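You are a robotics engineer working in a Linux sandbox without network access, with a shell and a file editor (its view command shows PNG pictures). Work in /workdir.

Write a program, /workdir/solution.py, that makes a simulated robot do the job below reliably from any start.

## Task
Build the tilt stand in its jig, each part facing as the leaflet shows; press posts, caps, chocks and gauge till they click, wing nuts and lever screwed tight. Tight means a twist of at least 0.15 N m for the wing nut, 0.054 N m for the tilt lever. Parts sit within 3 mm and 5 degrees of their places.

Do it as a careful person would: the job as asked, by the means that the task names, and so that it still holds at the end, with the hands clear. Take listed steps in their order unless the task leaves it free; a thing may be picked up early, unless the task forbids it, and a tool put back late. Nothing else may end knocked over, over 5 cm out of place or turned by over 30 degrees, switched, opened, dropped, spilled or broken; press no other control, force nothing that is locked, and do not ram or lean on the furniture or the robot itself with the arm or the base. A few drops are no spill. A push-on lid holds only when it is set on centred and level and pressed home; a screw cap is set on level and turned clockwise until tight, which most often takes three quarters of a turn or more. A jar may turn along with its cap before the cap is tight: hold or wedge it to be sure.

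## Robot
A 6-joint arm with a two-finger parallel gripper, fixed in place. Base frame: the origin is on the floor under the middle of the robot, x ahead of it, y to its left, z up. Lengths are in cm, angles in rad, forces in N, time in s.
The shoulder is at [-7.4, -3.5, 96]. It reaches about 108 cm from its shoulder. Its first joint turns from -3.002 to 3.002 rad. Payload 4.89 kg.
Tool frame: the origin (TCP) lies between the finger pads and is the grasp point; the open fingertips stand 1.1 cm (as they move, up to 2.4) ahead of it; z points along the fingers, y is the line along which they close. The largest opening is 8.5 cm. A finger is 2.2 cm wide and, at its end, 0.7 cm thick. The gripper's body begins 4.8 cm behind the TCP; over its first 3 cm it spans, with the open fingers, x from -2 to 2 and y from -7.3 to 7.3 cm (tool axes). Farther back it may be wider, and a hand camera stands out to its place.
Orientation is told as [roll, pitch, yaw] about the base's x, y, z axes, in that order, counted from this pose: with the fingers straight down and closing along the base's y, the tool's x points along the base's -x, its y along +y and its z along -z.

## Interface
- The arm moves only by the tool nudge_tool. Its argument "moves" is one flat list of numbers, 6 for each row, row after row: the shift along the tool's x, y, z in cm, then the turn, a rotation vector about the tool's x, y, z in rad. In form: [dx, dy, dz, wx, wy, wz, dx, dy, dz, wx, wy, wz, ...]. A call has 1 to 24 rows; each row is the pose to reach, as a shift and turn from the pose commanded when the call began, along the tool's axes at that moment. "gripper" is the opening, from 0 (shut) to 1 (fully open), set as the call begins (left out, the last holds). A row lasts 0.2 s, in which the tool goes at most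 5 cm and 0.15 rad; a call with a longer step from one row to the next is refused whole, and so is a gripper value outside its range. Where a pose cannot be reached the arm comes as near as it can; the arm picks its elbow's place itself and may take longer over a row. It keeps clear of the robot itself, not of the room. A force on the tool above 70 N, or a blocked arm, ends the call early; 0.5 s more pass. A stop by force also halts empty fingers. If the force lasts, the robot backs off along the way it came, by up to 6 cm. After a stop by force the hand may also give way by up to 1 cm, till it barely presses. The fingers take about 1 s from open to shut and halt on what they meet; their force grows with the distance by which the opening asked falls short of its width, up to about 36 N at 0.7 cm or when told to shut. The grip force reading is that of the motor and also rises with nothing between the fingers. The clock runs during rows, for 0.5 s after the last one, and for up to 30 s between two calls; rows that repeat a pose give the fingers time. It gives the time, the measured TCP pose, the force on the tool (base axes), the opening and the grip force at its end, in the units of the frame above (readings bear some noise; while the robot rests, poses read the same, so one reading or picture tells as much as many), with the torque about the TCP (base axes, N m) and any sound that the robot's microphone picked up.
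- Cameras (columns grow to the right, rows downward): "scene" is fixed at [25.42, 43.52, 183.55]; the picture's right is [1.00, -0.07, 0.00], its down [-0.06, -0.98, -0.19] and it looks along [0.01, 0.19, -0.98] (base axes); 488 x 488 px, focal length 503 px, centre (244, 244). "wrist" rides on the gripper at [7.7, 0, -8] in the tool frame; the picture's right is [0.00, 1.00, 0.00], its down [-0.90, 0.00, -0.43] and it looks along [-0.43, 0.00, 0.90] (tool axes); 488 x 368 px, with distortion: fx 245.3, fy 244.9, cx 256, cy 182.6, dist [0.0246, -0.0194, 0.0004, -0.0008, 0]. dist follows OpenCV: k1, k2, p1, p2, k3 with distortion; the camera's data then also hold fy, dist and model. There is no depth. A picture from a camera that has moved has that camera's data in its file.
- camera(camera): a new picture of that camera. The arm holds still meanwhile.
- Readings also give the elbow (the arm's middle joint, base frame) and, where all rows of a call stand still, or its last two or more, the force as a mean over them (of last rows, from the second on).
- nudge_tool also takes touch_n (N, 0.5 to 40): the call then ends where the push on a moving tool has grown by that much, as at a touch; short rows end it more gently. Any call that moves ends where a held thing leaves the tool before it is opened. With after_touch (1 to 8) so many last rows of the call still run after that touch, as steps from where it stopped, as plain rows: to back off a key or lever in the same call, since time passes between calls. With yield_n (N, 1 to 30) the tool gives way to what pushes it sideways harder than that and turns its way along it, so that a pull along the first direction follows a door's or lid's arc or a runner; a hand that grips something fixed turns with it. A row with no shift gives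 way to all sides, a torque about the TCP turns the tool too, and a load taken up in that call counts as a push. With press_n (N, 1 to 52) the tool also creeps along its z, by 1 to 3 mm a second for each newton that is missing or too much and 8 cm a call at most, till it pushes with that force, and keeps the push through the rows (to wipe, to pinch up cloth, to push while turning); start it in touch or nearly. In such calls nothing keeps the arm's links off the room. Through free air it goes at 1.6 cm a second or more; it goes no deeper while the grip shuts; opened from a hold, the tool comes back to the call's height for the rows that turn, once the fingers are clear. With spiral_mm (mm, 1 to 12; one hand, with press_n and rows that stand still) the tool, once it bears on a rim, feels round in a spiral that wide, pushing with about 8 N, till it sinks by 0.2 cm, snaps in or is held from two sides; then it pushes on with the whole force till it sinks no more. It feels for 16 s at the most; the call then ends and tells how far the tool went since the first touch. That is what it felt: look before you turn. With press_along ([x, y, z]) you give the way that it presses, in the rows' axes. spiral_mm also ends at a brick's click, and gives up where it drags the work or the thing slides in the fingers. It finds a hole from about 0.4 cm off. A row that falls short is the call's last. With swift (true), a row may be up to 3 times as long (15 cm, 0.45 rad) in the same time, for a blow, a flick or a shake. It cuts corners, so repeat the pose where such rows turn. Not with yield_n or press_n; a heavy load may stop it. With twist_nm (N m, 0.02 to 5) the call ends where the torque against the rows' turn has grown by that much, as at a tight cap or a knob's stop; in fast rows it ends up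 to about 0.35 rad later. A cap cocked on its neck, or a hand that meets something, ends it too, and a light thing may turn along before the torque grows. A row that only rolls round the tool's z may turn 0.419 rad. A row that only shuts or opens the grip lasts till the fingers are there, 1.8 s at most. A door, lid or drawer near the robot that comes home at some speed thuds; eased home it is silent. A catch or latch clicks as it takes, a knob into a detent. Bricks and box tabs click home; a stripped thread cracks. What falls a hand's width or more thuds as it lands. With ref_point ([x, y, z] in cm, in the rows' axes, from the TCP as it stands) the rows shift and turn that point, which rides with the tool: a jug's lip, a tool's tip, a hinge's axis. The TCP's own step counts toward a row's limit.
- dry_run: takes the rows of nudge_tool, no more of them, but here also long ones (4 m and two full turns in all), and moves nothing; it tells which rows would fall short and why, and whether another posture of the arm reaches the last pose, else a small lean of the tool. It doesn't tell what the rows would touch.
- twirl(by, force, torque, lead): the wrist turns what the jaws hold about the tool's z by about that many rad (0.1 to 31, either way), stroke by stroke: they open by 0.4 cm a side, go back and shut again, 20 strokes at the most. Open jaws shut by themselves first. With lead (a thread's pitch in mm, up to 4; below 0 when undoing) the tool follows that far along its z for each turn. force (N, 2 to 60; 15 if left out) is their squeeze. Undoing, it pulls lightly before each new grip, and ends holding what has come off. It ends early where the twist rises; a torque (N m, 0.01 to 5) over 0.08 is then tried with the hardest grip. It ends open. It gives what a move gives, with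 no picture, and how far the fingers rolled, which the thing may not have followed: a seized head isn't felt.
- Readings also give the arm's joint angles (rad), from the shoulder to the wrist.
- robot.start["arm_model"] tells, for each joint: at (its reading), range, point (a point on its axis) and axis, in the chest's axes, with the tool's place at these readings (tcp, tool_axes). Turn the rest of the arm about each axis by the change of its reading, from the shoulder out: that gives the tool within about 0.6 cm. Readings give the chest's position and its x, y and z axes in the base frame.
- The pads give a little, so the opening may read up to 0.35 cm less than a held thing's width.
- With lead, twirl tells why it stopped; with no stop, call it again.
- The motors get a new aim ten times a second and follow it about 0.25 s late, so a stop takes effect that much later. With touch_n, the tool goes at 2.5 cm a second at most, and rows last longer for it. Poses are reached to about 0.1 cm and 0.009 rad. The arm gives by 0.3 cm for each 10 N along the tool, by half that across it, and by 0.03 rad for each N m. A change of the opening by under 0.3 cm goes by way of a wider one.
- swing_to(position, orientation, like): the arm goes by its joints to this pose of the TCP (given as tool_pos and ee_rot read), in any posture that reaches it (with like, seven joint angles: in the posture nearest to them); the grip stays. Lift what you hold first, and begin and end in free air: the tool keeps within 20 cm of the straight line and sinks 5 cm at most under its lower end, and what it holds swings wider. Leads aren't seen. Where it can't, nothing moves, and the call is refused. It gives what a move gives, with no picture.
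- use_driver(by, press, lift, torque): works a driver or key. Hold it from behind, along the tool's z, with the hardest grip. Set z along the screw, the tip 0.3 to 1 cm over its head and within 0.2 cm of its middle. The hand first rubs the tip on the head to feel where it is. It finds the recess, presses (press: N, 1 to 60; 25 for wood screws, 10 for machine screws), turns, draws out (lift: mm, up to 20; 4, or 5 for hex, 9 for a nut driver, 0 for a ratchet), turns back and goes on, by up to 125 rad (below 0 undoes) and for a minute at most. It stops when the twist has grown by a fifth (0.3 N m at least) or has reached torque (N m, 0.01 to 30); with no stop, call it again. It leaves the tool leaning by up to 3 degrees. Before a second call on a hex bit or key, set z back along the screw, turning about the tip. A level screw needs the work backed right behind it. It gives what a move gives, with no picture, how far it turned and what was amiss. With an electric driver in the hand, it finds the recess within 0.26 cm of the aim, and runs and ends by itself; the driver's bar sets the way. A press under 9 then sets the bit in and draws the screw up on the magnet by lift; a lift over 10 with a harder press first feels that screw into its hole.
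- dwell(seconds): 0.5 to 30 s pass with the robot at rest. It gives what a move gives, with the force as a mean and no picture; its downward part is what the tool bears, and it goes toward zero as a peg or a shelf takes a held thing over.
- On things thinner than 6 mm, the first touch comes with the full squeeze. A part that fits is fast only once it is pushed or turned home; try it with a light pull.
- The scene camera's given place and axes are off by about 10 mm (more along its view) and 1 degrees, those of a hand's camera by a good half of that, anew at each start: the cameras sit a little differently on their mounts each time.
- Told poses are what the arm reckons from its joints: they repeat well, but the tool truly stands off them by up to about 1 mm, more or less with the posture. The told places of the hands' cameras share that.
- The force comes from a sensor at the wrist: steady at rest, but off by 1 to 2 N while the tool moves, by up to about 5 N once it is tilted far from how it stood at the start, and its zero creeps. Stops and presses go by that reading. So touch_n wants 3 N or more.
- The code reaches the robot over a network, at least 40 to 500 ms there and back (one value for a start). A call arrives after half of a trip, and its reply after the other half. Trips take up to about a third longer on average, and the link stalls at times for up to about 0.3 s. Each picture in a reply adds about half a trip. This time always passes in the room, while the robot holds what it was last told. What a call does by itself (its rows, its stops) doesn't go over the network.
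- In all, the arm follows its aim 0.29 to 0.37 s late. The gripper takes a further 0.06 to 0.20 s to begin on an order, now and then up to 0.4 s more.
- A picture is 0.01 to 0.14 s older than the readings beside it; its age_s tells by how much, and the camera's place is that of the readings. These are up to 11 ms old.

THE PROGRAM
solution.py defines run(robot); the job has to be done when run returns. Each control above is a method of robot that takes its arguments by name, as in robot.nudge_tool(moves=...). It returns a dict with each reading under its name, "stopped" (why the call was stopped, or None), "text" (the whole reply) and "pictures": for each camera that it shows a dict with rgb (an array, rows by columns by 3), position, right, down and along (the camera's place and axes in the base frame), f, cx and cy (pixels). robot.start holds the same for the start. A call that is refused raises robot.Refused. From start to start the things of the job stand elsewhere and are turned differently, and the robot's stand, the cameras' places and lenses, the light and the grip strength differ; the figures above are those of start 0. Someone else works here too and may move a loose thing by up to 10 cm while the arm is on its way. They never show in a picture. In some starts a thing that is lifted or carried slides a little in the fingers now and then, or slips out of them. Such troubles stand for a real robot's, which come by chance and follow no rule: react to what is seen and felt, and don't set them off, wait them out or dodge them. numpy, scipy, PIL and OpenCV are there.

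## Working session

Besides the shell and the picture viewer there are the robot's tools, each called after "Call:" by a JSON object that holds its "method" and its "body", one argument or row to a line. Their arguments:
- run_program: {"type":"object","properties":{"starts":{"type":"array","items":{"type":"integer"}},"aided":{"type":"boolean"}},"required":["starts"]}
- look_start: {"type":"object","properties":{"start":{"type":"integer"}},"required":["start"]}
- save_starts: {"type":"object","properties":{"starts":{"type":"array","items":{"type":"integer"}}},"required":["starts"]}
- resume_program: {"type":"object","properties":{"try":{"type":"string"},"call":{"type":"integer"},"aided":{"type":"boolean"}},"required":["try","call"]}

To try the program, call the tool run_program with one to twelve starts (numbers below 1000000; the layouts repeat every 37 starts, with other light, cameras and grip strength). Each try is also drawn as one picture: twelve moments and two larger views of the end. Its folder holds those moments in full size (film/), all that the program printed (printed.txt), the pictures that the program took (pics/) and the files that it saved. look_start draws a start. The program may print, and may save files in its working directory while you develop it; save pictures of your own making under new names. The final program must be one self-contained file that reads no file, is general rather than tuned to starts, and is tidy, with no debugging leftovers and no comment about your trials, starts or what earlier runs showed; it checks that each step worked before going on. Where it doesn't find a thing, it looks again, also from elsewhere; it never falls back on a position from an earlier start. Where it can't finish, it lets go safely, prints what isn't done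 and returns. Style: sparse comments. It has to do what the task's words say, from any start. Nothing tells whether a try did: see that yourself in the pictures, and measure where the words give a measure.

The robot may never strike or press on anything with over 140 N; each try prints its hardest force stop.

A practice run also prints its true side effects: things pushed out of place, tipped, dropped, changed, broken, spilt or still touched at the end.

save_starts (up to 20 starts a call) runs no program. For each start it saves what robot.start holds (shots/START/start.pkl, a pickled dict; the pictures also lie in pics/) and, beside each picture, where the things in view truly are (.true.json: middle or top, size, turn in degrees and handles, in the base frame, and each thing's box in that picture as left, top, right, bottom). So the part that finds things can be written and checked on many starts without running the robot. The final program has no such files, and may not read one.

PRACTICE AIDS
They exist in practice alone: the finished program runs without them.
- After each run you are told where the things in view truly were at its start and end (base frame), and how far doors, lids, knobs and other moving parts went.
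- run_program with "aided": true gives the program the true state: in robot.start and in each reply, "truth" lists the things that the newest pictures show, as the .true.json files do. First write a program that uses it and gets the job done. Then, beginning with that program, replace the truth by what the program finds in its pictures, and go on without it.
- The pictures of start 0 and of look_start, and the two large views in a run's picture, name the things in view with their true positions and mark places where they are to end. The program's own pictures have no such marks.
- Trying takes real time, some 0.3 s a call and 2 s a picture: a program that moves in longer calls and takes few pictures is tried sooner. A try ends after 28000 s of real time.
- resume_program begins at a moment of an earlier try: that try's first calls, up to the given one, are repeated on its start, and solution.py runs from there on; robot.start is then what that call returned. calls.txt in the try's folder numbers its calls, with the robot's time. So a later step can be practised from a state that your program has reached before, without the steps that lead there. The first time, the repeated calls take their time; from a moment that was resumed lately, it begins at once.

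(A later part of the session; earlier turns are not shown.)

```bash
cd /workdir && cat src/j_hands.py src/k_job.py
```

```text
# ---------------------------------------------------------------- handling

ABOVE = 3.5


class Hands(Eyes):
    """Picks parts up and sets them down."""

    def pick(self, hold):
        """Takes hold of a part, after a last look at it from above; tells whether it is in the hand."""
        arm, part = self.arm, hold.part
        away = way_out(part.T @ hold.G)
        if not self.go(shifted(part.T @ hold.G, away * ABOVE), hold.opening):
            return False
        view, others = self.snap(), self.bench.things(part)
        T = refine(part.shape, part.T, [view], others, [0.08, 0.08, 0.025, 0.004, 0.004, 0.02], (3, 2, 1.5))
        found, due = evidence(part.shape, T, [view], others)
        say('last look', untwist(inv(part.T) @ T), round(found), round(due)) #dbg
        if due > 12 and found < 0.4 * due:
            return False
        part.T = T
        tool = T @ hold.G
        arm.settle(shifted(tool, away * (ABOVE - 0.5)), 0.08)
        if arm.move(tool, step=0.5, hold=1, touch_n=5):
            arm.settle(tool, 0.05)
        if np.hypot(*untwist(inv(tool) @ arm.T)[[0, 2]]) < 0.2:
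            if hold.shallow and (part.kind == 'platform' or gap(fingers(hold.width), shifted(tool, -EZ * 0.4), others) < 0):
                arm.grip(hold.width + 0.6)
                arm.move(shifted(tool, -EZ * 0.5), step=0.08, touch_n=3)
                arm.press(3, 2)
            x, _, z, _, pitch, _ = untwist(inv(tool) @ arm.T)
            self.close_on(hold)
            say('grip', part.kind, hold.width, arm.opening, x, z, arm.force) #dbg
            if max(0.2, hold.width - 0.4) < arm.opening < hold.width + 0.2:
                hold.G = hold.G @ twist([x, 0, z, 0, pitch, 0])
                self.hold, part.held = hold, True
                if self.lift(2.5) or not self.holding():
                    return self.still_held()
                self.hold, part.held = None, False
            arm.grip(hold.opening)
        say('pick failed', untwist(inv(tool) @ arm.T), arm.force, level=0) #dbg
        part.failed_grips.append(tool)
        self.withdraw(part)
        return False

    def close_on(self, hold):
        if hold.width > 0.8:
            self.arm.grip(hold.width - 0.2)
        self.arm.grip(0)

    def lift(self, height):
        """Lifts the held part; stops if it is caught on something."""
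        return self.arm.move(shifted(self.arm.T, EZ * height), step=0.5, touch_n=15)

    def withdraw(self, part):
        """Draws the open fingers off a part until they are above it."""
        arm = self.arm
        away = way_out(arm.T)
        overlap = apply(part.T, part.shape.corners)[:, 2].max() - apply(arm.T, hand(arm.opening).corners)[:, 2].min()
        goal = shifted(arm.T, away * max(2.0, (overlap + 2) / away[2]))
        arm.aim = arm.T
        arm.move(goal, step=1.2, hold=1)
        arm.settle(goal, 0.4)

    def let_go(self):
        arm, hold = self.arm, self.hold
        hold.part.T = arm.T @ inv(hold.G)
        self.hold, hold.part.held = None, False
        arm.grip(hold.release)
        self.withdraw(hold.part)

    def still_held(self):
        """Whether the part is in the fingers; if it has slipped out, it is looked for below."""
        if self.holding():
            return True
        arm, hold = self.arm, self.hold
        arm.wait(1.0)
        say('LOST', hold.part.kind, arm.opening, arm.T[:3, 3], level=0) #dbg
        if arm.opening > 0.2:
            hold.width = arm.opening
            self.put_back()
            return False
        below = apply(arm.T @ inv(hold.G), hold.part.shape.centre)
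        self.hold, hold.part.held, hold.part.T = None, False, None
        arm.move(self.plan.raised(arm.T, max(14, arm.T[2, 3] + 5)))
        self.bench.review(self.circle(self.bench.surface(below) + EZ, 7))
        return False

    def carry(self, tool):
        there = self.go(tool)
        if not self.still_held():
            return False
        if not there:
            raise Stuck('the way is blocked')
        return True

    def feel(self, view):
        """Measures in a picture how the part sits in the fingers."""
        hold = self.hold
        shape, tool = hold.part.shape, view.tool
        T = tool @ inv(hold.G)
        view.free[:] = True
        others = in_reach(shape, T, self.bench.things()) + [(fingers(view.opening), tool)]
        axes = np.c_[cross(tool[:3, 1], way_out(tool)), tool[:3, 1], way_out(tool)]
        pads = apply(hold.G, EZ * (reach_of_tips(hold.width) - 0.5))

        def fit(start, sigma):
            U = refine(shape, start, [view], others, sigma, (4, 3, 2, 1.5), axes, pivot=pads)
            found, due = evidence(shape, U, [view], others)
            return found - 0.3 * due, found / due, U

        sag = 0.03 if hold.part.kind == 'platform' else 0.006
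        best = fit(T, [0.1, 0.05, 0.04, sag, 0.03, 0.006])
        moved = norm(apply(best[2], shape.centre) - apply(T, shape.centre))
        if best[1] < 0.6 or moved > 0.15:
            for drop, swing in itertools.product((0, 0.2, 0.45, 0.7, 1.0), (0, -0.15, 0.15, -0.35, 0.35)):
                other = fit(about(T, pads, np.r_[-drop * axes[:, 2], swing * axes[:, 1]]), [0.06, 0.05, 0.1, sag, 0.1, 0.006])
                if other[0] > best[0] + 0.03 * abs(best[0]):
                    best = other
        say('feel', round(best[0]), round(best[1], 2), untwist(inv(T) @ best[2])) #dbg
        if best[1] > 0.4:
            hold.G = inv(best[2]) @ tool
        view.load = [(shape.solids, tool @ inv(hold.G))]
        view.hide_hand()
        return best[1] > 0.4

    def set_down(self):
        """Sets the held part down at its goal, by touch."""
        arm, hold = self.arm, self.hold
        if not self.carry(shifted(hold.goal @ hold.G, EZ * 1.8)):
            return
        self.feel(self.snap())
        tool = hold.goal @ hold.G
        if not arm.kin.reaches(tool, 0.3):
            tool = shifted(arm.T, -EZ * 1.8)
        arm.settle(shifted(tool, EZ * 1.0), 0.1)
        arm.move(shifted(arm.aim, -EZ * 2.0), step=0.15, touch_n=3)
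        say('set down', (arm.T - tool)[2, 3], arm.force) #dbg
        if self.still_held():
            self.let_go()

    def put_back(self):
        """Sets the held part down where it came from, or on a free spot if that was a peg."""
        hold, part = self.hold, self.hold.part
        hold.goal, hold.release = part.T, max(hold.opening, hold.width + 0.7)
        if part.kind in HOMES:
            low = min(0, apply(hold.G, hand(hold.width).corners)[:, 2].min() - 0.1)
            self.plan.spot_cost(hold, pose(-EZ * low), self.plan.free_spots(part, part.centre))
        self.set_down()


# ---------------------------------------------------------------- the job

class Slot:
    """Where a part belongs on its host. Coming down, it first meets the host entry above that place."""

    def __init__(self, name, kind, at, entry, joint, host=None):
        self.name, self.kind, self.at, self.entry, self.joint, self.host = name, kind, pose(at), entry, joint, host
        self.part = None

    @property
    def turns(self):
        count = 12 if self.kind in ROUND + ('nut',) else 2 if self.kind in ('cap', 'chock') else 1
        return [pose(R=rz(2 * PI * k / count)) for k in range(count)]


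def leaflet():
    """The slots in the order of the leaflet's steps."""
    sides = (('left', -1), ('right', 1))
    uprights = [Slot(f'{side} upright', 'upright', (s * BEARING_X, 0, SOLE), 2.04, 'set') for side, s in sides]
    platform = Slot('platform', 'platform', (0, 0, AXLE), 1.1, 'set')
    return [*uprights,
            *(Slot(f'{side} washer', 'washer', (s * BEARING_X, STUD_Y, SOLE + FOOT), 1.28, 'drop') for side, s in sides),
            *(Slot(f'{side} wing nut', 'nut', (s * BEARING_X, STUD_Y, SOLE + FOOT + 0.3), 0.98, 'screw') for side, s in sides),
            *(Slot(f'{side} post', 'post', (s * POST_AT[0], POST_AT[1], BASE_TOP), 0.97, 'snap') for side, s in sides),
            platform,
            *(Slot(f'{side} cap', 'cap', (0, 0, FORK), 0.6, 'snap', host) for (side, _), host in zip(sides, uprights)),
            *(Slot(f'{side} chock', 'chock', (s * 5.29, -2, DECK), 0.65, 'snap', platform) for side, s in sides),
            Slot('gauge', 'gauge', (0, -7.2, DECK), 0.68, 'snap', platform),
            Slot('lever', 'lever', (10.7, 0, 0.62), 1.1, 'screw', platform)]


# how far the hand may lean from the vertical as it fits a part
MOST_LEAN = dict(upright=0.3, washer=0.14, nut=0, post=0.3, platform=0.8, cap=0.4, chock=0.4, gauge=0.4, lever=0)
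# the twist that the task asks for and the one aimed at, in N m, and the turn by which it is approached
TIGHT = {'nut': (0.15, 0.4, 0.08), 'lever': (0.054, 0.135, 0.045)}
PITCH, ROLL = 0.1, 2.95
# a washer is let go this far above its seat, where the fingertips still clear the foot
DROP = 0.55


class Shifted(Exception):
    """The stand is not where it was."""


class Job(Hands):
    def __init__(self, robot):
        super().__init__(robot)
        self.slots = leaflet()

    def host(self, slot):
        return (slot.host.part.shape, slot.host.part.T) if slot.host else (BASE, self.bench.base)

    def seat(self, slot):
        return self.host(slot)[1] @ slot.at

    def set_aside(self, part):
        part.setbacks += 1
        hold = self.plan.for_righting(part)
        if hold and self.pick(hold):
            self.set_down()

    def make_room(self, slot):
        """Clears parts of other kinds off the base and the platform."""
        for part in self.bench.loose():
            while part.kind != slot.kind and part.setbacks < 3 and self.bench.in_the_way(part) and self.inspect(part):
                self.set_aside(part)

    def free(self, part):
        """Moves the nearest loose part away from one that the hand cannot get at."""
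        apart = {p: gap(part.shape, part.T, [(p.shape, p.T)], 6) + p.setbacks for p in self.bench.loose()
                 if p is not part and p.kind not in ('platform', *HOMES)}
        nearest = min(apart, key=apart.get, default=None)
        if nearest and apart[nearest] < 6 and self.inspect(nearest):
            self.set_aside(nearest)

    def choose_hold(self, part, slot):
        """The best hold on the part, and whether it goes straight to the slot or to a free spot first."""
        goals = [shifted(self.seat(slot), EZ * DROP * (slot.joint == 'drop')) @ turn for turn in slot.turns]
        direct = self.plan.for_fitting(part, goals, MOST_LEAN[slot.kind])
        if direct and (direct.value > -1.2 - part.moves or part.kind in ('washer', 'platform')):
            return direct, True
        detour = self.plan.for_righting(part)
        if direct and (detour is None or direct.value > detour.value - 0.8):
            return direct, True
        return detour, False

    def fetch(self, slot):
        """Gets a part for the slot into the hand, setting it upright first if need be."""
        bench, seat = self.bench, self.seat(slot)[:3, 3]
        for attempt in range(12):
            if attempt == 0 or not bench.loose(slot.kind):
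                self.hunt(slot.kind)
            part = min(bench.loose(slot.kind), key=lambda p: tilt_of(p.T) + p.setbacks + 0.01 * norm(p.centre - seat) - 10 * bench.in_the_way(p))
            if not self.inspect(part):
                continue
            hold, direct = self.choose_hold(part, slot)
            if hold: say('plan', direct, hold.width, hold.opening, hold.release, 'value', hold.value, 'slant', slant(part.T @ hold.G), slant(hold.goal @ hold.G), 'G', hold.G[:3, 3], 'to', hold.goal[:3, 3], tilt_of(hold.goal)) #dbg
            if hold is None:
                say('NO PLAN', part.kind, part.centre, level=0) #dbg
                part.setbacks += 1
                self.free(part)
            elif not self.pick(hold):
                part.setbacks += 1
            elif direct:
                return part
            else:
                part.moves += 1
                self.set_down()
        raise Stuck(f'no hold on a {slot.kind}')

    def line_up(self, slot):
        """The pose at which the held part is home, from one picture of it and its host."""
        view, (shape, T) = self.snap(), self.host(slot)
        self.feel(view)
        others = [thing for thing in self.bench.things() if thing[0] is not shape or thing[1] is not T]
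        seen = refine(shape, T, [view], others, [0.1, 0.1, 0.03, 0.001, 0.001, 0.005], (4, 3, 2, 1.5))
        found, due = evidence(shape, seen, [view], others)
        say('host', untwist(inv(T) @ seen), round(found), round(due)) #dbg
        if due > 60 and found < 0.35 * due:
            raise Shifted
        return seen @ inv(T) @ self.hold.goal

    def height(self, goal):
        return (self.arm.T @ inv(self.hold.G) - goal)[2, 3]

    def insert(self, slot):
        """Brings the held part onto its pins; tells whether it went on."""
        arm, hold = self.arm, self.hold
        entry = slot.entry - DROP * (slot.joint == 'drop')
        if slot.joint == 'screw':
            hold.goal = hold.goal @ pose(R=rz(arm.kin.roll(hold.goal @ hold.G) + ROLL))
        if not self.carry(shifted(hold.goal @ hold.G, EZ * (entry + 1.0))):
            return False
        # the platform's collars leave little play, and it would twist in the fingers if it felt its way
        for attempt, aside in enumerate((0, 0.1, -0.1, 0, 0.17, -0.17) if slot.kind == 'platform' else (0, 0, 0, 0)):
            goal, clicks = self.line_up(slot), arm.clicks
            tool = shifted(goal @ hold.G, EX * aside)
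            if self.plan.room(shifted(tool, EZ * 0.2), hold.width, self.bench.things(), 0.1) < 0 or slot.joint == 'screw' and slant(tool) > 0.07:
                say('no room', slant(tool), level=0) #dbg
                return False
            arm.settle(shifted(tool, EZ * (entry + 0.3)))
            arm.move(shifted(arm.aim, -EZ * (entry + 0.3 + 0.4 * (slot.joint != 'drop'))), step=0.12, touch_n=4)
            say('down', attempt, self.height(goal), entry, arm.force, (arm.T - tool)[:2, 3]) #dbg
            if not self.still_held():
                return False
            if attempt > 1 and self.height(goal) > entry - 0.25 and slot.kind != 'platform':
                arm.press(10, spiral_mm=2)
                say('spiral', self.height(goal), arm.force, (arm.T - tool)[:2, 3]) #dbg
            if slot.joint == 'snap':
                home = self.snap_in(slot, goal, clicks)
            elif slot.joint == 'screw':
                home = self.height(goal) < entry - 0.2 and self.screw_on(slot, goal)
            else:
                home = self.height(goal) < 0.25
            if home:
                return True
            # if it stands on the pins higher than it should, it hangs that much lower in the fingers
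            hold.G = shifted(hold.G, EZ * max(0, self.height(goal) - entry))
            self.lift(entry + 0.6 - self.height(goal))
            if not self.still_held():
                return False
        return False

    def snap_in(self, slot, goal, clicks):
        arm = self.arm
        for force in (12, 20, 28):
            if arm.clicks > clicks or force > 20 and self.height(goal) > slot.entry - 0.15:
                break
            arm.press(force)
            say('press', force, self.height(goal), arm.force, arm.clicks - clicks) #dbg
        return arm.clicks > clicks or self.holding() and self.height(goal) < 0.15 and self.feel(self.snap()) and self.height(goal) < 0.15

    def turned(self, start, angle, step=0.3, feed=0.0):
        return [start @ pose(EZ * feed * a / (2 * PI), rz(a)) for a in np.linspace(0, angle, int(np.ceil(abs(angle) / step)) + 1)[1:]]

    def regrip(self, back):
        """Opens, turns the hand back and shuts it again; gives the torque that is read with nothing held."""
        arm = self.arm
        lift, opening = (1.2, 2.4) if self.hold.part.kind == 'nut' else (0, self.hold.width + 0.8)
        up = arm.aim @ pose(-EZ * lift)
        rolls = self.turned(up, -back, 0.41)
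        arm.rows([arm.aim, up] + rolls + [rolls[-1] @ pose(EZ * lift)] * 2, jaw=opening)
        idle = arm.torque[2]
        arm.grip(0)
        return idle

    def screw_on(self, slot, goal):
        """Starts the thread under a light push, runs the part down stroke by stroke and tightens it in small steps."""
        arm, kin = self.arm, self.arm.kin
        least, aim, step = TIGHT[slot.kind]
        if not arm.rows(self.turned(arm.aim, ROLL - kin.roll(arm.aim)), press_n=4, twist_nm=0.2):
            say('cocked', arm.torque, level=0) #dbg
            arm.rows(self.turned(arm.aim, -ROLL - kin.roll(arm.aim)))
            return False
        say('started', self.height(goal), arm.force, arm.torque) #dbg
        idle = []
        for stroke in range(14):
            if kin.roll(arm.aim) > ROLL - 0.3:
                idle.append(self.regrip(2 * ROLL))
            if not self.still_held():
                return False
            free = arm.rows(self.turned(arm.aim, ROLL - kin.roll(arm.aim), feed=PITCH * (self.height(goal) > -0.25)), twist_nm=0.75 * least + 0.005)
            say('stroke', stroke, arm.stopped, kin.roll(arm.T), self.height(goal), arm.opening, arm.force, arm.torque) #dbg
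            twists = []
            while not free:
                if kin.roll(arm.aim) > ROLL - 0.1:
                    idle.append(self.regrip(PI))
                rolls = self.turned(arm.aim, step, 0.03)
                arm.rows(rolls + rolls[-1:])
                twists.append(arm.torque[2] - np.mean(idle))
                if twists[-1] > aim or len(twists) > 15 and sorted(twists)[-3] > 1.4 * least:
                    say('tight', np.array(twists), np.array(idle)) #dbg
                    return True
                free = len(twists) > 6 and max(twists[-6:]) < 0.7 * least or len(twists) > 24
            if twists: say('not tight', np.array(twists), np.array(idle), level=0) #dbg
            if stroke == 8 and self.feel(self.snap()) and self.height(goal) > slot.entry - 0.5:
                return False
        self.let_go()
        raise Stuck(f'the {slot.name} does not come tight')

    def sits(self, slot, part):
        """Looks whether the part sits in its place, if need be from several sides."""
        part.T = T = pose(self.seat(slot)[:3, 3], rz(yaw_of(part.T)))
        others, views = self.bench.things(part), [self.snap()]
        for least in (0.55, 0.47):
            views += self.circle(part.centre, part.shape.radius) if least < 0.5 else []
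            seen = refine(part.shape, T, views, others, [0.08, 0.08, 0.1, 0.005, 0.005, 0.02])
            found, due = evidence(part.shape, seen, views, others)
            say('SITS', slot.name, untwist(inv(T) @ seen), round(found), round(due)) #dbg
            if found > least * due and due > 20 and norm((seen - T)[:3, 3]) < 0.28:
                part.T = seen
                return True
        say('DOES NOT SIT', slot.name, level=0) #dbg
        return False

    def fit(self, slot):
        for _ in range(6):
            self.make_room(slot)
            part = self.fetch(slot)
            try:
                home = self.insert(slot)
            except Shifted:
                say('SHIFTED', level=0) #dbg
                self.put_back()
                self.find_jig()
                continue
            if home:
                self.let_go()
                # what has clicked or come tight is fast, and pulling at it would lift the stand
                if self.sits(slot, part) or slot.joint in ('snap', 'screw'):
                    slot.part, part.fitted = part, True
                    return
            elif self.hold:
                say('PUT BACK', slot.name, level=0) #dbg
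                self.put_back()
            part.setbacks += 1
        raise Stuck(f'the {slot.name} does not go on')

    def audit(self):
        """The names of the parts that pictures from all round do not show in their places."""
        views, amiss = self.circle(EZ * 5, 10), []
        for slot in self.slots:
            part, others = slot.part, self.bench.things(slot.part)
            found, due = evidence(part.shape, refine(part.shape, part.T, views, others, FREE / 12, (3, 2, 1.5)), views, others)
            say('audit', slot.name, round(found), round(due)) #dbg
            amiss += [slot.name] * bool(due > 30 and found < 0.3 * due)
        return amiss

    def clear_off(self):
        try:
            if self.hold:
                self.put_back()
        except Stuck:
            self.arm.move(shifted(self.arm.T, -EZ * self.arm.T[2, 3]), step=0.3, touch_n=3)
            self.let_go()
        self.arm.move(self.plan.raised(self.arm.T, 28))

    def run(self):
        try:
            self.find_jig()
            for slot in self.slots:
                self.fit(slot)
            amiss = self.audit()
            print('Not seen in place at the end: ' + ', '.join(amiss) if amiss else 'The tilt stand is built.')
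        except (Stuck, self.arm.robot.Refused) as reason:
            print(f'Stopped: {reason}. Not done:', ', '.join(slot.name for slot in self.slots if slot.part is None))
        self.clear_off()


def run(robot):
    Job(robot).run()
```

```bash
cd /workdir && cat src/c_view.py src/d_arm.py src/e_jig.py
```

```text
# ---------------------------------------------------------------- pictures

# half-planes in log(red / green), log(green / blue), counted from the board's colour
HUES = {'platform': [(-1, 0, -0.45)], 'chock': [(-0.6, 0.5, -0.275), (-1, 0, 0.7), (1, 0, 0.1)],
        'upright': [(1, -0.08, -0.58), (-0.62, 1, 0)], 'gauge': [(1, 0, -0.8), (0.62, -1, 0)]}


class View:
    """One picture and the pose of its camera."""

    def __init__(self, pic, frame=HERE):
        self.img = np.ascontiguousarray(pic['rgb']).astype(np.float32)
        self.h, self.w = self.img.shape[:2]
        u, _, vt = np.linalg.svd(np.c_[pic['right'], pic['down'], pic['along']])
        self.T = self.told = inv(frame) @ pose(pic['position'], u @ vt)
        self.f = self.told_f = np.array([pic['f'], pic.get('fy', pic['f'])])
        self.c = np.array([pic['cx'], pic['cy']]) - 0.5
        self.dist = np.array(pic.get('dist', np.zeros(5)), float)
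        self.free = np.ones((self.h, self.w), bool)
        self.tool, self.opening, self.load = None, None, []
        self.colours = {}
        r, g, b = cv2.split(np.log(cv2.GaussianBlur(self.img, (0, 0), 0.5) + 3))
        self.tone, self.tint = cv2.merge([r - g, g - b, (r + g + b) / 3]), np.zeros(3, np.float32)

    @property
    def eye(self):
        return self.T[:3, 3]

    def project(self, points):
        """Pixels of points given in the camera's frame."""
        z = np.maximum(points[..., 2], 0.3)
        x, y = points[..., 0] / z, points[..., 1] / z
        k1, k2, p1, p2, k3 = self.dist
        r = np.minimum(x * x + y * y, 2.0)
        return np.stack([x * k + 2 * p1 * x * y + p2 * (r + 2 * x * x),
                         y * k + 2 * p2 * x * y + p1 * (r + 2 * y * y)], -1) * self.f + self.c

    def pixel(self, points):
        return self.project(apply(inv(self.T), points))

    def rays(self, uv):
        K = np.array([[self.f[0], 0, self.c[0]], [0, self.f[1], self.c[1]], [0, 0, 1]])
        xy = cv2.undistortPoints(np.asarray(uv, float).reshape(-1, 1, 2), K, self.dist).reshape(-1, 2)
        return unit(np.c_[xy, np.ones(len(xy))]) @ self.T[:3, :3].T

    def sees(self, uv, margin=3):
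        u, v = np.round(uv[..., 0]).astype(int), np.round(uv[..., 1]).astype(int)
        inside = (u >= margin) & (u < self.w - margin) & (v >= margin) & (v < self.h - margin)
        return inside & self.free[v.clip(0, self.h - 1), u.clip(0, self.w - 1)]

    def colour(self, kind):
        """Where the picture has the colour of that kind of part, between 0 and 1."""
        if kind not in self.colours:
            red, yellow, _ = cv2.split(self.tone - self.tint)
            margin = np.min([a * red + b * yellow + c for a, b, c in HUES[kind]], 0)
            self.colours[kind] = np.clip(0.5 + 4 * margin, 0, 1)
        return self.colours[kind]

    def stencil(self, kind):
        return cv2.merge([60 * self.colour(kind)] * 2)

    def cover(self, things, grow=0):
        """The pixels covered by (solids, pose) pairs."""
        mask = np.zeros((self.h, self.w), np.uint8)
        for solids, T in things:
            for solid in solids:
                p = apply(inv(self.T) @ T, solid.corners)
                ahead, behind = p[p[:, 2] > 1], p[p[:, 2] <= 1][:, None]
                if len(ahead):
                    p = np.vstack([ahead, *(ahead + (behind - ahead) * (1 - ahead[:, 2:]) / (behind - ahead)[..., 2:])])
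                    uv = np.round(self.project(p) * 8).astype(np.int32)
                    cv2.fillConvexPoly(mask, cv2.convexHull(uv), 1, shift=3)
        return cv2.dilate(mask, np.ones((2 * grow + 1,) * 2, np.uint8)) > 0

    def hide_hand(self, grow=3):
        self.free = ~self.cover([(fingers(self.opening).solids, self.tool)] + self.load, grow)


def sample(img, uv, border=cv2.BORDER_REPLICATE):
    uv = np.asarray(uv, np.float32)
    flat = uv.reshape(-1, 2)
    padded = np.resize(flat, (-(-len(flat) // 1024), 1024, 2)) if len(flat) > 1024 else flat[None]
    out = cv2.remap(img, padded, None, cv2.INTER_LINEAR, borderMode=border)
    return out.reshape((-1,) + img.shape[2:])[:len(flat)].reshape(uv.shape[:-1] + img.shape[2:])


class Edges:
    """The edges of a shape at pose T as one view should show them, and the picture's edges near them."""

    def __init__(self, view, shape, T, reach, others=(), img=None):
        C = inv(view.T) @ T
        idx, outline = shape.visible(inv(C)[:3, 3])
        p = apply(C, shape.point[idx])
        uv = view.project(p)
        along = view.project(p + 0.01 * shape.tangent[idx] @ C[:3, :3].T) - uv
        stretch = np.linalg.norm(along, axis=1) * p[:, 2] / (0.01 * view.f[0])
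        ok = view.sees(uv) & (p[:, 2] > 2) & (stretch > 0.25)
        for other, To in others:
            if ok.any():
                O = inv(To) @ view.T
                ok[ok] = other.entry(O[:3, 3], apply(O, p[ok]), 0.1) > 1
        self.idx, self.p, self.uv, self.outline, self.C = idx[ok], p[ok], uv[ok], outline[ok], C
        spacing = shape.length[self.idx] * stretch[ok] * view.f[0] / self.p[:, 2]
        self.weight = np.minimum(spacing / 3, 1)
        along = unit(along[ok])
        self.normal = np.c_[along[:, 1], -along[:, 0]]
        x, y, z = self.p.T
        a, b = (self.normal * view.f).T
        self.grad = np.c_[a / z, b / z, -(a * x + b * y) / z ** 2]
        self.offset = self.strength = np.zeros(0)
        if reach and len(self.idx):
            self.search(view.img if img is None else img, along, reach)

    def search(self, img, along, reach):
        s = np.arange(-reach - 1.5, reach + 1.6, 0.5)
        line = self.uv[:, None] + self.normal[:, None] * s[:, None]
        colour = sample(img, [line - along[:, None], line, line + along[:, None]]).mean(0)
        mean, change = colour.mean(1), colour[:, 3:] - colour[:, :-3]
        # a change of hue counts for more than one of brightness, which may be a shadow
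        shade = np.einsum('nsc,nc->ns', change, unit(mean))
        step = np.sqrt(np.maximum(4 * (change ** 2).sum(2) - 3 * shade ** 2, 0))
        mid = (s[3:] + s[:-3])[1:-1] / 2
        before, here, after = step[:, :-2], step[:, 1:-1], step[:, 2:]
        peak = (here >= before) & (here > after)
        best = np.argmax(peak * np.sqrt(here) * np.exp(-0.5 * (mid / (0.6 * reach)) ** 2), axis=1)
        row = np.arange(len(best))
        a, b, c = before[row, best], here[row, best], after[row, best]
        self.offset = mid[best] + np.clip(0.25 * (c - a) / np.maximum(2 * b - a - c, 1e-3), -0.25, 0.25)
        self.strength = peak[row, best] * b ** 3 / (b ** 3 + (5 + 0.04 * mean.mean(1)) ** 3)

    def pull(self, scale):
        return self.weight * self.strength / (1 + (self.offset / scale) ** 2) ** 2

    def by_object(self, centre):
        """How the edges move with a twist of the object about a point of its own frame."""
        g = self.grad @ self.C[:3, :3]
        return np.c_[g, np.cross(apply(inv(self.C), self.p) - centre, g)]

    def by_camera(self):
        return -np.c_[self.grad, np.cross(self.p, self.grad)]


# ---------------------------------------------------------------- arm

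class Kinematics:
    """Closed-form inverse kinematics for the elbow-up posture, sized from the robot's own arm model."""

    def __init__(self, start):
        model = start['arm_model']
        point = np.array(model['point']) + start['chest position']
        axis = np.array(model['axis'])
        tcp = np.array(model['tcp']) + start['chest position']
        side = axis[1]
        flat = point - np.outer(point @ side, side)
        wrist = point[5] + axis[5] * ((point[6] - point[5]) @ axis[5])
        self.origin = np.r_[point[0, :2], point[1, 2]]
        self.upper, self.fore = norm(flat[3] - flat[1]), norm(flat[4] - flat[3])
        self.link = abs((wrist - point[4]) @ axis[5])
        self.offset = (wrist - self.origin) @ side
        self.hand = norm(tcp - wrist)
        self.limits = np.array(model['range'])[[0, 1, 3, 4, 5, 6]]
        self.heading = 0.0

    def reframe(self, D):
        self.origin, self.heading = apply(inv(D), self.origin), self.heading + yaw_of(D)

    def frame(self, p, z):
        """Joints 1 to 5 for a tool at p pointing along z, the tool's axes at zero roll, and the reach to spare."""
        w = p - self.hand * z - self.origin
        q1 = np.arctan2(w[1], w[0]) - np.arcsin(min(1.0, self.offset / max(norm(w[:2]), 1e-6)))
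        out, side, _ = rz(q1).T
        link = unit(cross(z, side))
        r, h = (w - self.link * link) @ out, (w - self.link * link)[2]
        a, b = self.upper, self.fore
        q3 = np.arccos(np.clip((r * r + h * h - a * a - b * b) / (2 * a * b), -1, 1))
        q2 = np.arctan2(r, h) - np.arctan2(b * np.sin(q3), a + b * np.cos(q3))
        q4 = q2 + q3 + np.arctan2(link[2], link @ out)
        q5 = np.arccos(np.clip(z @ side, -1, 1))
        return np.array([wrap(q1 + self.heading), q2, q3, q4, q5]), np.array([-link, cross(link, z), z]).T, a + b - np.hypot(r, h)

    def links(self, T):
        """Points along the wrist and the forearm."""
        q, R, _ = self.frame(T[:3, 3], T[:3, 2])
        out, side, _ = rz(q[0] - self.heading).T
        wrist = T[:3, 3] - self.hand * T[:3, 2]
        knuckle = wrist + self.link * R[:, 0]
        end = knuckle - self.offset * side
        elbow = self.origin + self.upper * (np.sin(q[1]) * out + np.cos(q[1]) * EZ)
        return np.array([wrist + 5 * T[:3, 2], wrist - 2 * T[:3, 2], knuckle, knuckle + 2 * R[:, 0], (knuckle + end) / 2, end,
                         (3 * end + elbow) / 4, (end + elbow) / 2])

    def solve(self, T):
        q, R, spare = self.frame(T[:3, 3], T[:3, 2])
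        return np.r_[q, np.arctan2(T[:3, 0] @ R[:, 1], T[:3, 0] @ R[:, 0])], spare

    def roll(self, T):
        return self.solve(T)[0][5]

    def with_roll(self, p, z, roll):
        return pose(p, self.frame(p, z)[1] @ rz(roll))

    def reaches(self, T, spare=1.0, margin=0.06):
        q, left = self.solve(T)
        others = [0, 1, 3, 4, 5]
        within = (q > self.limits[:, 0] + margin) & (q < self.limits[:, 1] - margin)
        return left > spare and within[others].all() and q[2] < 2.6 and 0.45 < q[4] < PI - 0.45

    def path(self, start, goal, step=4.0, turn=0.13):
        """A straight line on which the last joint turns evenly, so that it never runs into its stop."""
        r0, r1 = self.roll(start), self.roll(goal)
        lean = rotvec(turn_to(start[:3, 2], goal[:3, 2]))
        count = max(1, int(np.ceil(norm(goal[:3, 3] - start[:3, 3]) / step)))
        while True:
            poses = [self.with_roll(start[:3, 3] * (1 - t) + goal[:3, 3] * t, rot(lean * t) @ start[:3, 2], r0 + (r1 - r0) * t)
                     for t in np.arange(1, count + 1) / count]
            widest = max(norm(rotvec(inv(a) @ b)) for a, b in zip([start] + poses, poses))
            if widest <= turn:
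                return poses
            count = max(count + 1, int(count * widest / turn))


class Arm:
    """The robot's controls in terms of poses. aim is the pose last commanded, T the one measured."""

    def __init__(self, robot):
        self.robot = robot
        self.kin = Kinematics(robot.start)
        self.frame = HERE
        self.clicks = 0
        self.note(robot.start)
        self.aim = self.T

    def reframe(self, D):
        self.frame = self.frame @ D
        self.T, self.aim = inv(D) @ self.T, inv(D) @ self.aim
        self.kin.reframe(D)

    def note(self, reply):
        self.T = inv(self.frame) @ pose(reply['tool_pos'], Rotation.from_euler('xyz', reply['ee_rot']).as_matrix() @ DOWN)
        self.force = np.array(reply.get('mean force', reply['force']), float) @ self.frame[:3, :3]
        self.torque = np.array(reply['torque'], float) @ self.frame[:3, :3]
        self.opening = reply['opening']
        self.stopped = bool(reply['stopped']) or 'out of reach' in reply['text']
        heard = ' '.join(line for line in reply['text'].splitlines() if line.startswith('heard'))
        self.clicks += 'snap' in heard or 'click' in heard

    def rows(self, poses, jaw=None, **options):
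        """Runs through the poses; tells whether it got to the last."""
        if jaw is not None:
            options['gripper'] = float(np.clip(jaw / 8.5, 0, 1))
        for i in range(0, len(poses), 24):
            back = inv(self.aim)
            self.note(self.robot.nudge_tool(moves=[float(x) for T in poses[i:i + 24] for x in untwist(back @ T)], **options))
            self.aim = self.T if self.stopped or 'press_n' in options else poses[i:i + 24][-1]
            if self.stopped:
                return False
        return True

    def move(self, *goals, step=4.0, hold=0, fast=False, **options):
        poses, start = [], self.aim
        for goal in goals:
            poses += self.kin.path(start, goal, 8.0, 0.3) if fast else self.kin.path(start, goal, step)
            start = goal
            poses += [goal] * fast
        return self.rows(poses + [start] * hold, **options, **({'swift': True} if fast else {}))

    def settle(self, goal, within=0.025):
        """In free air, brings the measured pose onto the goal."""
        for _ in range(4):
            error = untwist(inv(self.T) @ goal)
            if norm(error[:3]) + 3 * norm(error[3:]) < within:
                break
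            self.aim = self.T
            self.move(goal, step=1.5, hold=1)
        self.aim = self.T

    def press(self, force, rows=5, **options):
        self.rows([self.aim] * rows, press_n=force, press_along=[float(v) for v in -self.aim[2, :3]], **options)

    def grip(self, opening):
        self.rows([self.aim], jaw=opening)

    def wait(self, seconds=0.5):
        self.note(self.robot.dwell(seconds=seconds))

    def view(self, camera='wrist'):
        view = View(self.robot.camera(camera=camera)['pictures'][camera], self.frame)
        view.tool, view.opening = self.T, self.opening
        return view


# ---------------------------------------------------------------- finding the jig

BLUE_AREA = Shape([box(BOARD_X, BOARD_Y, (-0.1, 0)), box(11.6, 8.4, (0.2, 0.3))], step=0.6)


def blue_of(view):
    red, yellow, _ = cv2.split(cv2.GaussianBlur(view.tone, (0, 0), 1.0))
    plain = (red > -0.55) & (view.img.max(2) > 40)
    return (plain & (red + yellow < np.percentile((red + yellow)[plain], 5) + 0.27)).astype(np.float32)


def spot_board(views, middles, yaws, span):
    """The jig's rough pose from the board's colour, tried around each of the middles, and how well it matches."""
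    blues = [(2 * blue_of(v) - 1) * v.free for v in views]
    cells = np.stack(np.meshgrid(*[np.arange(-44, 45.0)] * 2), -1)
    templates = []
    for yaw in yaws:
        x, y = np.moveaxis(cells @ rz(yaw)[:2, :2], -1, 0)
        outside = np.maximum(abs(x) - BOARD_X[1], np.maximum(BOARD_Y[0] - y, y - BOARD_Y[1]))
        inside = np.maximum(11.6 - abs(x), 0) * np.maximum(8.4 - abs(y), 0) > 0
        templates.append(np.where(inside, -1, np.where(outside < 0, 1, -1.0 * (outside < 4))).astype(np.float32))
    best = (-1, HERE)
    for middle in middles:
        grid = middle + np.stack(np.meshgrid(*[np.arange(-44.0 - span, 45 + span)] * 2, [0]), -1)[:, :, 0]
        plans = [sample(blue, v.pixel(grid), cv2.BORDER_CONSTANT) for v, blue in zip(views, blues)]
        plan = sum(plans) / np.maximum(1, sum(abs(p) for p in plans))
        for yaw, template in zip(yaws, templates):
            _, score, _, (i, j) = cv2.minMaxLoc(cv2.matchTemplate(plan, template, cv2.TM_CCORR))
            if score / abs(template).sum() > best[0]:
                best = (score / abs(template).sum(), pose(grid[j + 44, i + 44], rz(yaw)))
    return best


class Lens:
    """What the wrist camera's true place and focal length differ by from the told ones."""

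    def __init__(self):
        self.shift, self.zoom, self.offset = np.zeros(6), 0.0, np.zeros(3)
        self.tint = np.zeros(3, np.float32)

    def place(self, view, slack=np.zeros(6)):
        view.T = shifted(view.told, -self.offset) @ twist(self.shift) @ twist(slack)
        view.f = view.told_f * (1 + self.zoom)
        view.tint = self.tint

    def calibrate(self, views, jig, height_known=False):
        """Fits lens and jig to the board's edges; gives the jig's pose in the views' frame and the share of edges found."""
        if len(views) > 3:
            A = np.vstack([np.c_[v.tool[:3, :3], np.eye(3)] for v in views])
            self.offset = np.linalg.lstsq(A, np.concatenate([(v.told - v.tool)[:3, 3] for v in views]), rcond=None)[0][3:]
        sigma = np.r_[3, 3, 0.01 if height_known else 3, 0.001, 0.001, 0.05, 1, 1, 1.5, 0.02, 0.02, 0.02, 0.005, ([0.03] * 3 + [0.0012] * 3) * len(views)]
        x = np.r_[untwist(jig), self.shift, self.zoom, np.zeros(6 * len(views))]
        masks = [cv2.GaussianBlur(blue_of(v), (0, 0), 1)[..., None].repeat(3, 2) * 100 for v in views]
        for reach in (20, 20, 16, 12, 10, 8, 6, 5, 4, 4, 3, 3, 2, 2, 1.5, 1.5)[9 * height_known:]:
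            H, g, found = np.diag(sigma ** -2), -x / sigma ** 2, []
            for i, view in enumerate(views):
                own = np.arange(13 + 6 * i, 19 + 6 * i)
                self.place(view, x[own])
                view.hide_hand(int(reach) + 2)
                T = twist(x)
                for e in ([Edges(view, BLUE_AREA, T, reach, img=masks[i])] if reach > 5 else
                          [Edges(view, BOARD, T, reach, [(BASE, T)]), Edges(view, BASE, T, reach, [(BOARD, T)])]):
                    A = np.c_[e.by_object(0), e.by_camera(), ((e.uv - view.c) * e.normal).sum(1), e.by_camera()]
                    w = e.pull(reach / 2.5) * min(1, 4 / reach) ** 2
                    cols = np.r_[:13, own]
                    H[np.ix_(cols, cols)] += A.T @ (A * w[:, None])
                    g[cols] += A.T @ (w * e.offset)
                    found.append((w.sum(), e.weight.sum()))
            x += np.linalg.solve(H, g)
            self.shift, self.zoom = x[6:12].copy(), x[12]
        self.tint = np.median(np.vstack([v.tone[m[..., 0] > 99] for v, m in zip(views, masks)]), 0)
        self.slacks = x[13:].reshape(-1, 6)
        return twist(x), np.divide(*np.sum(found, 0))
```

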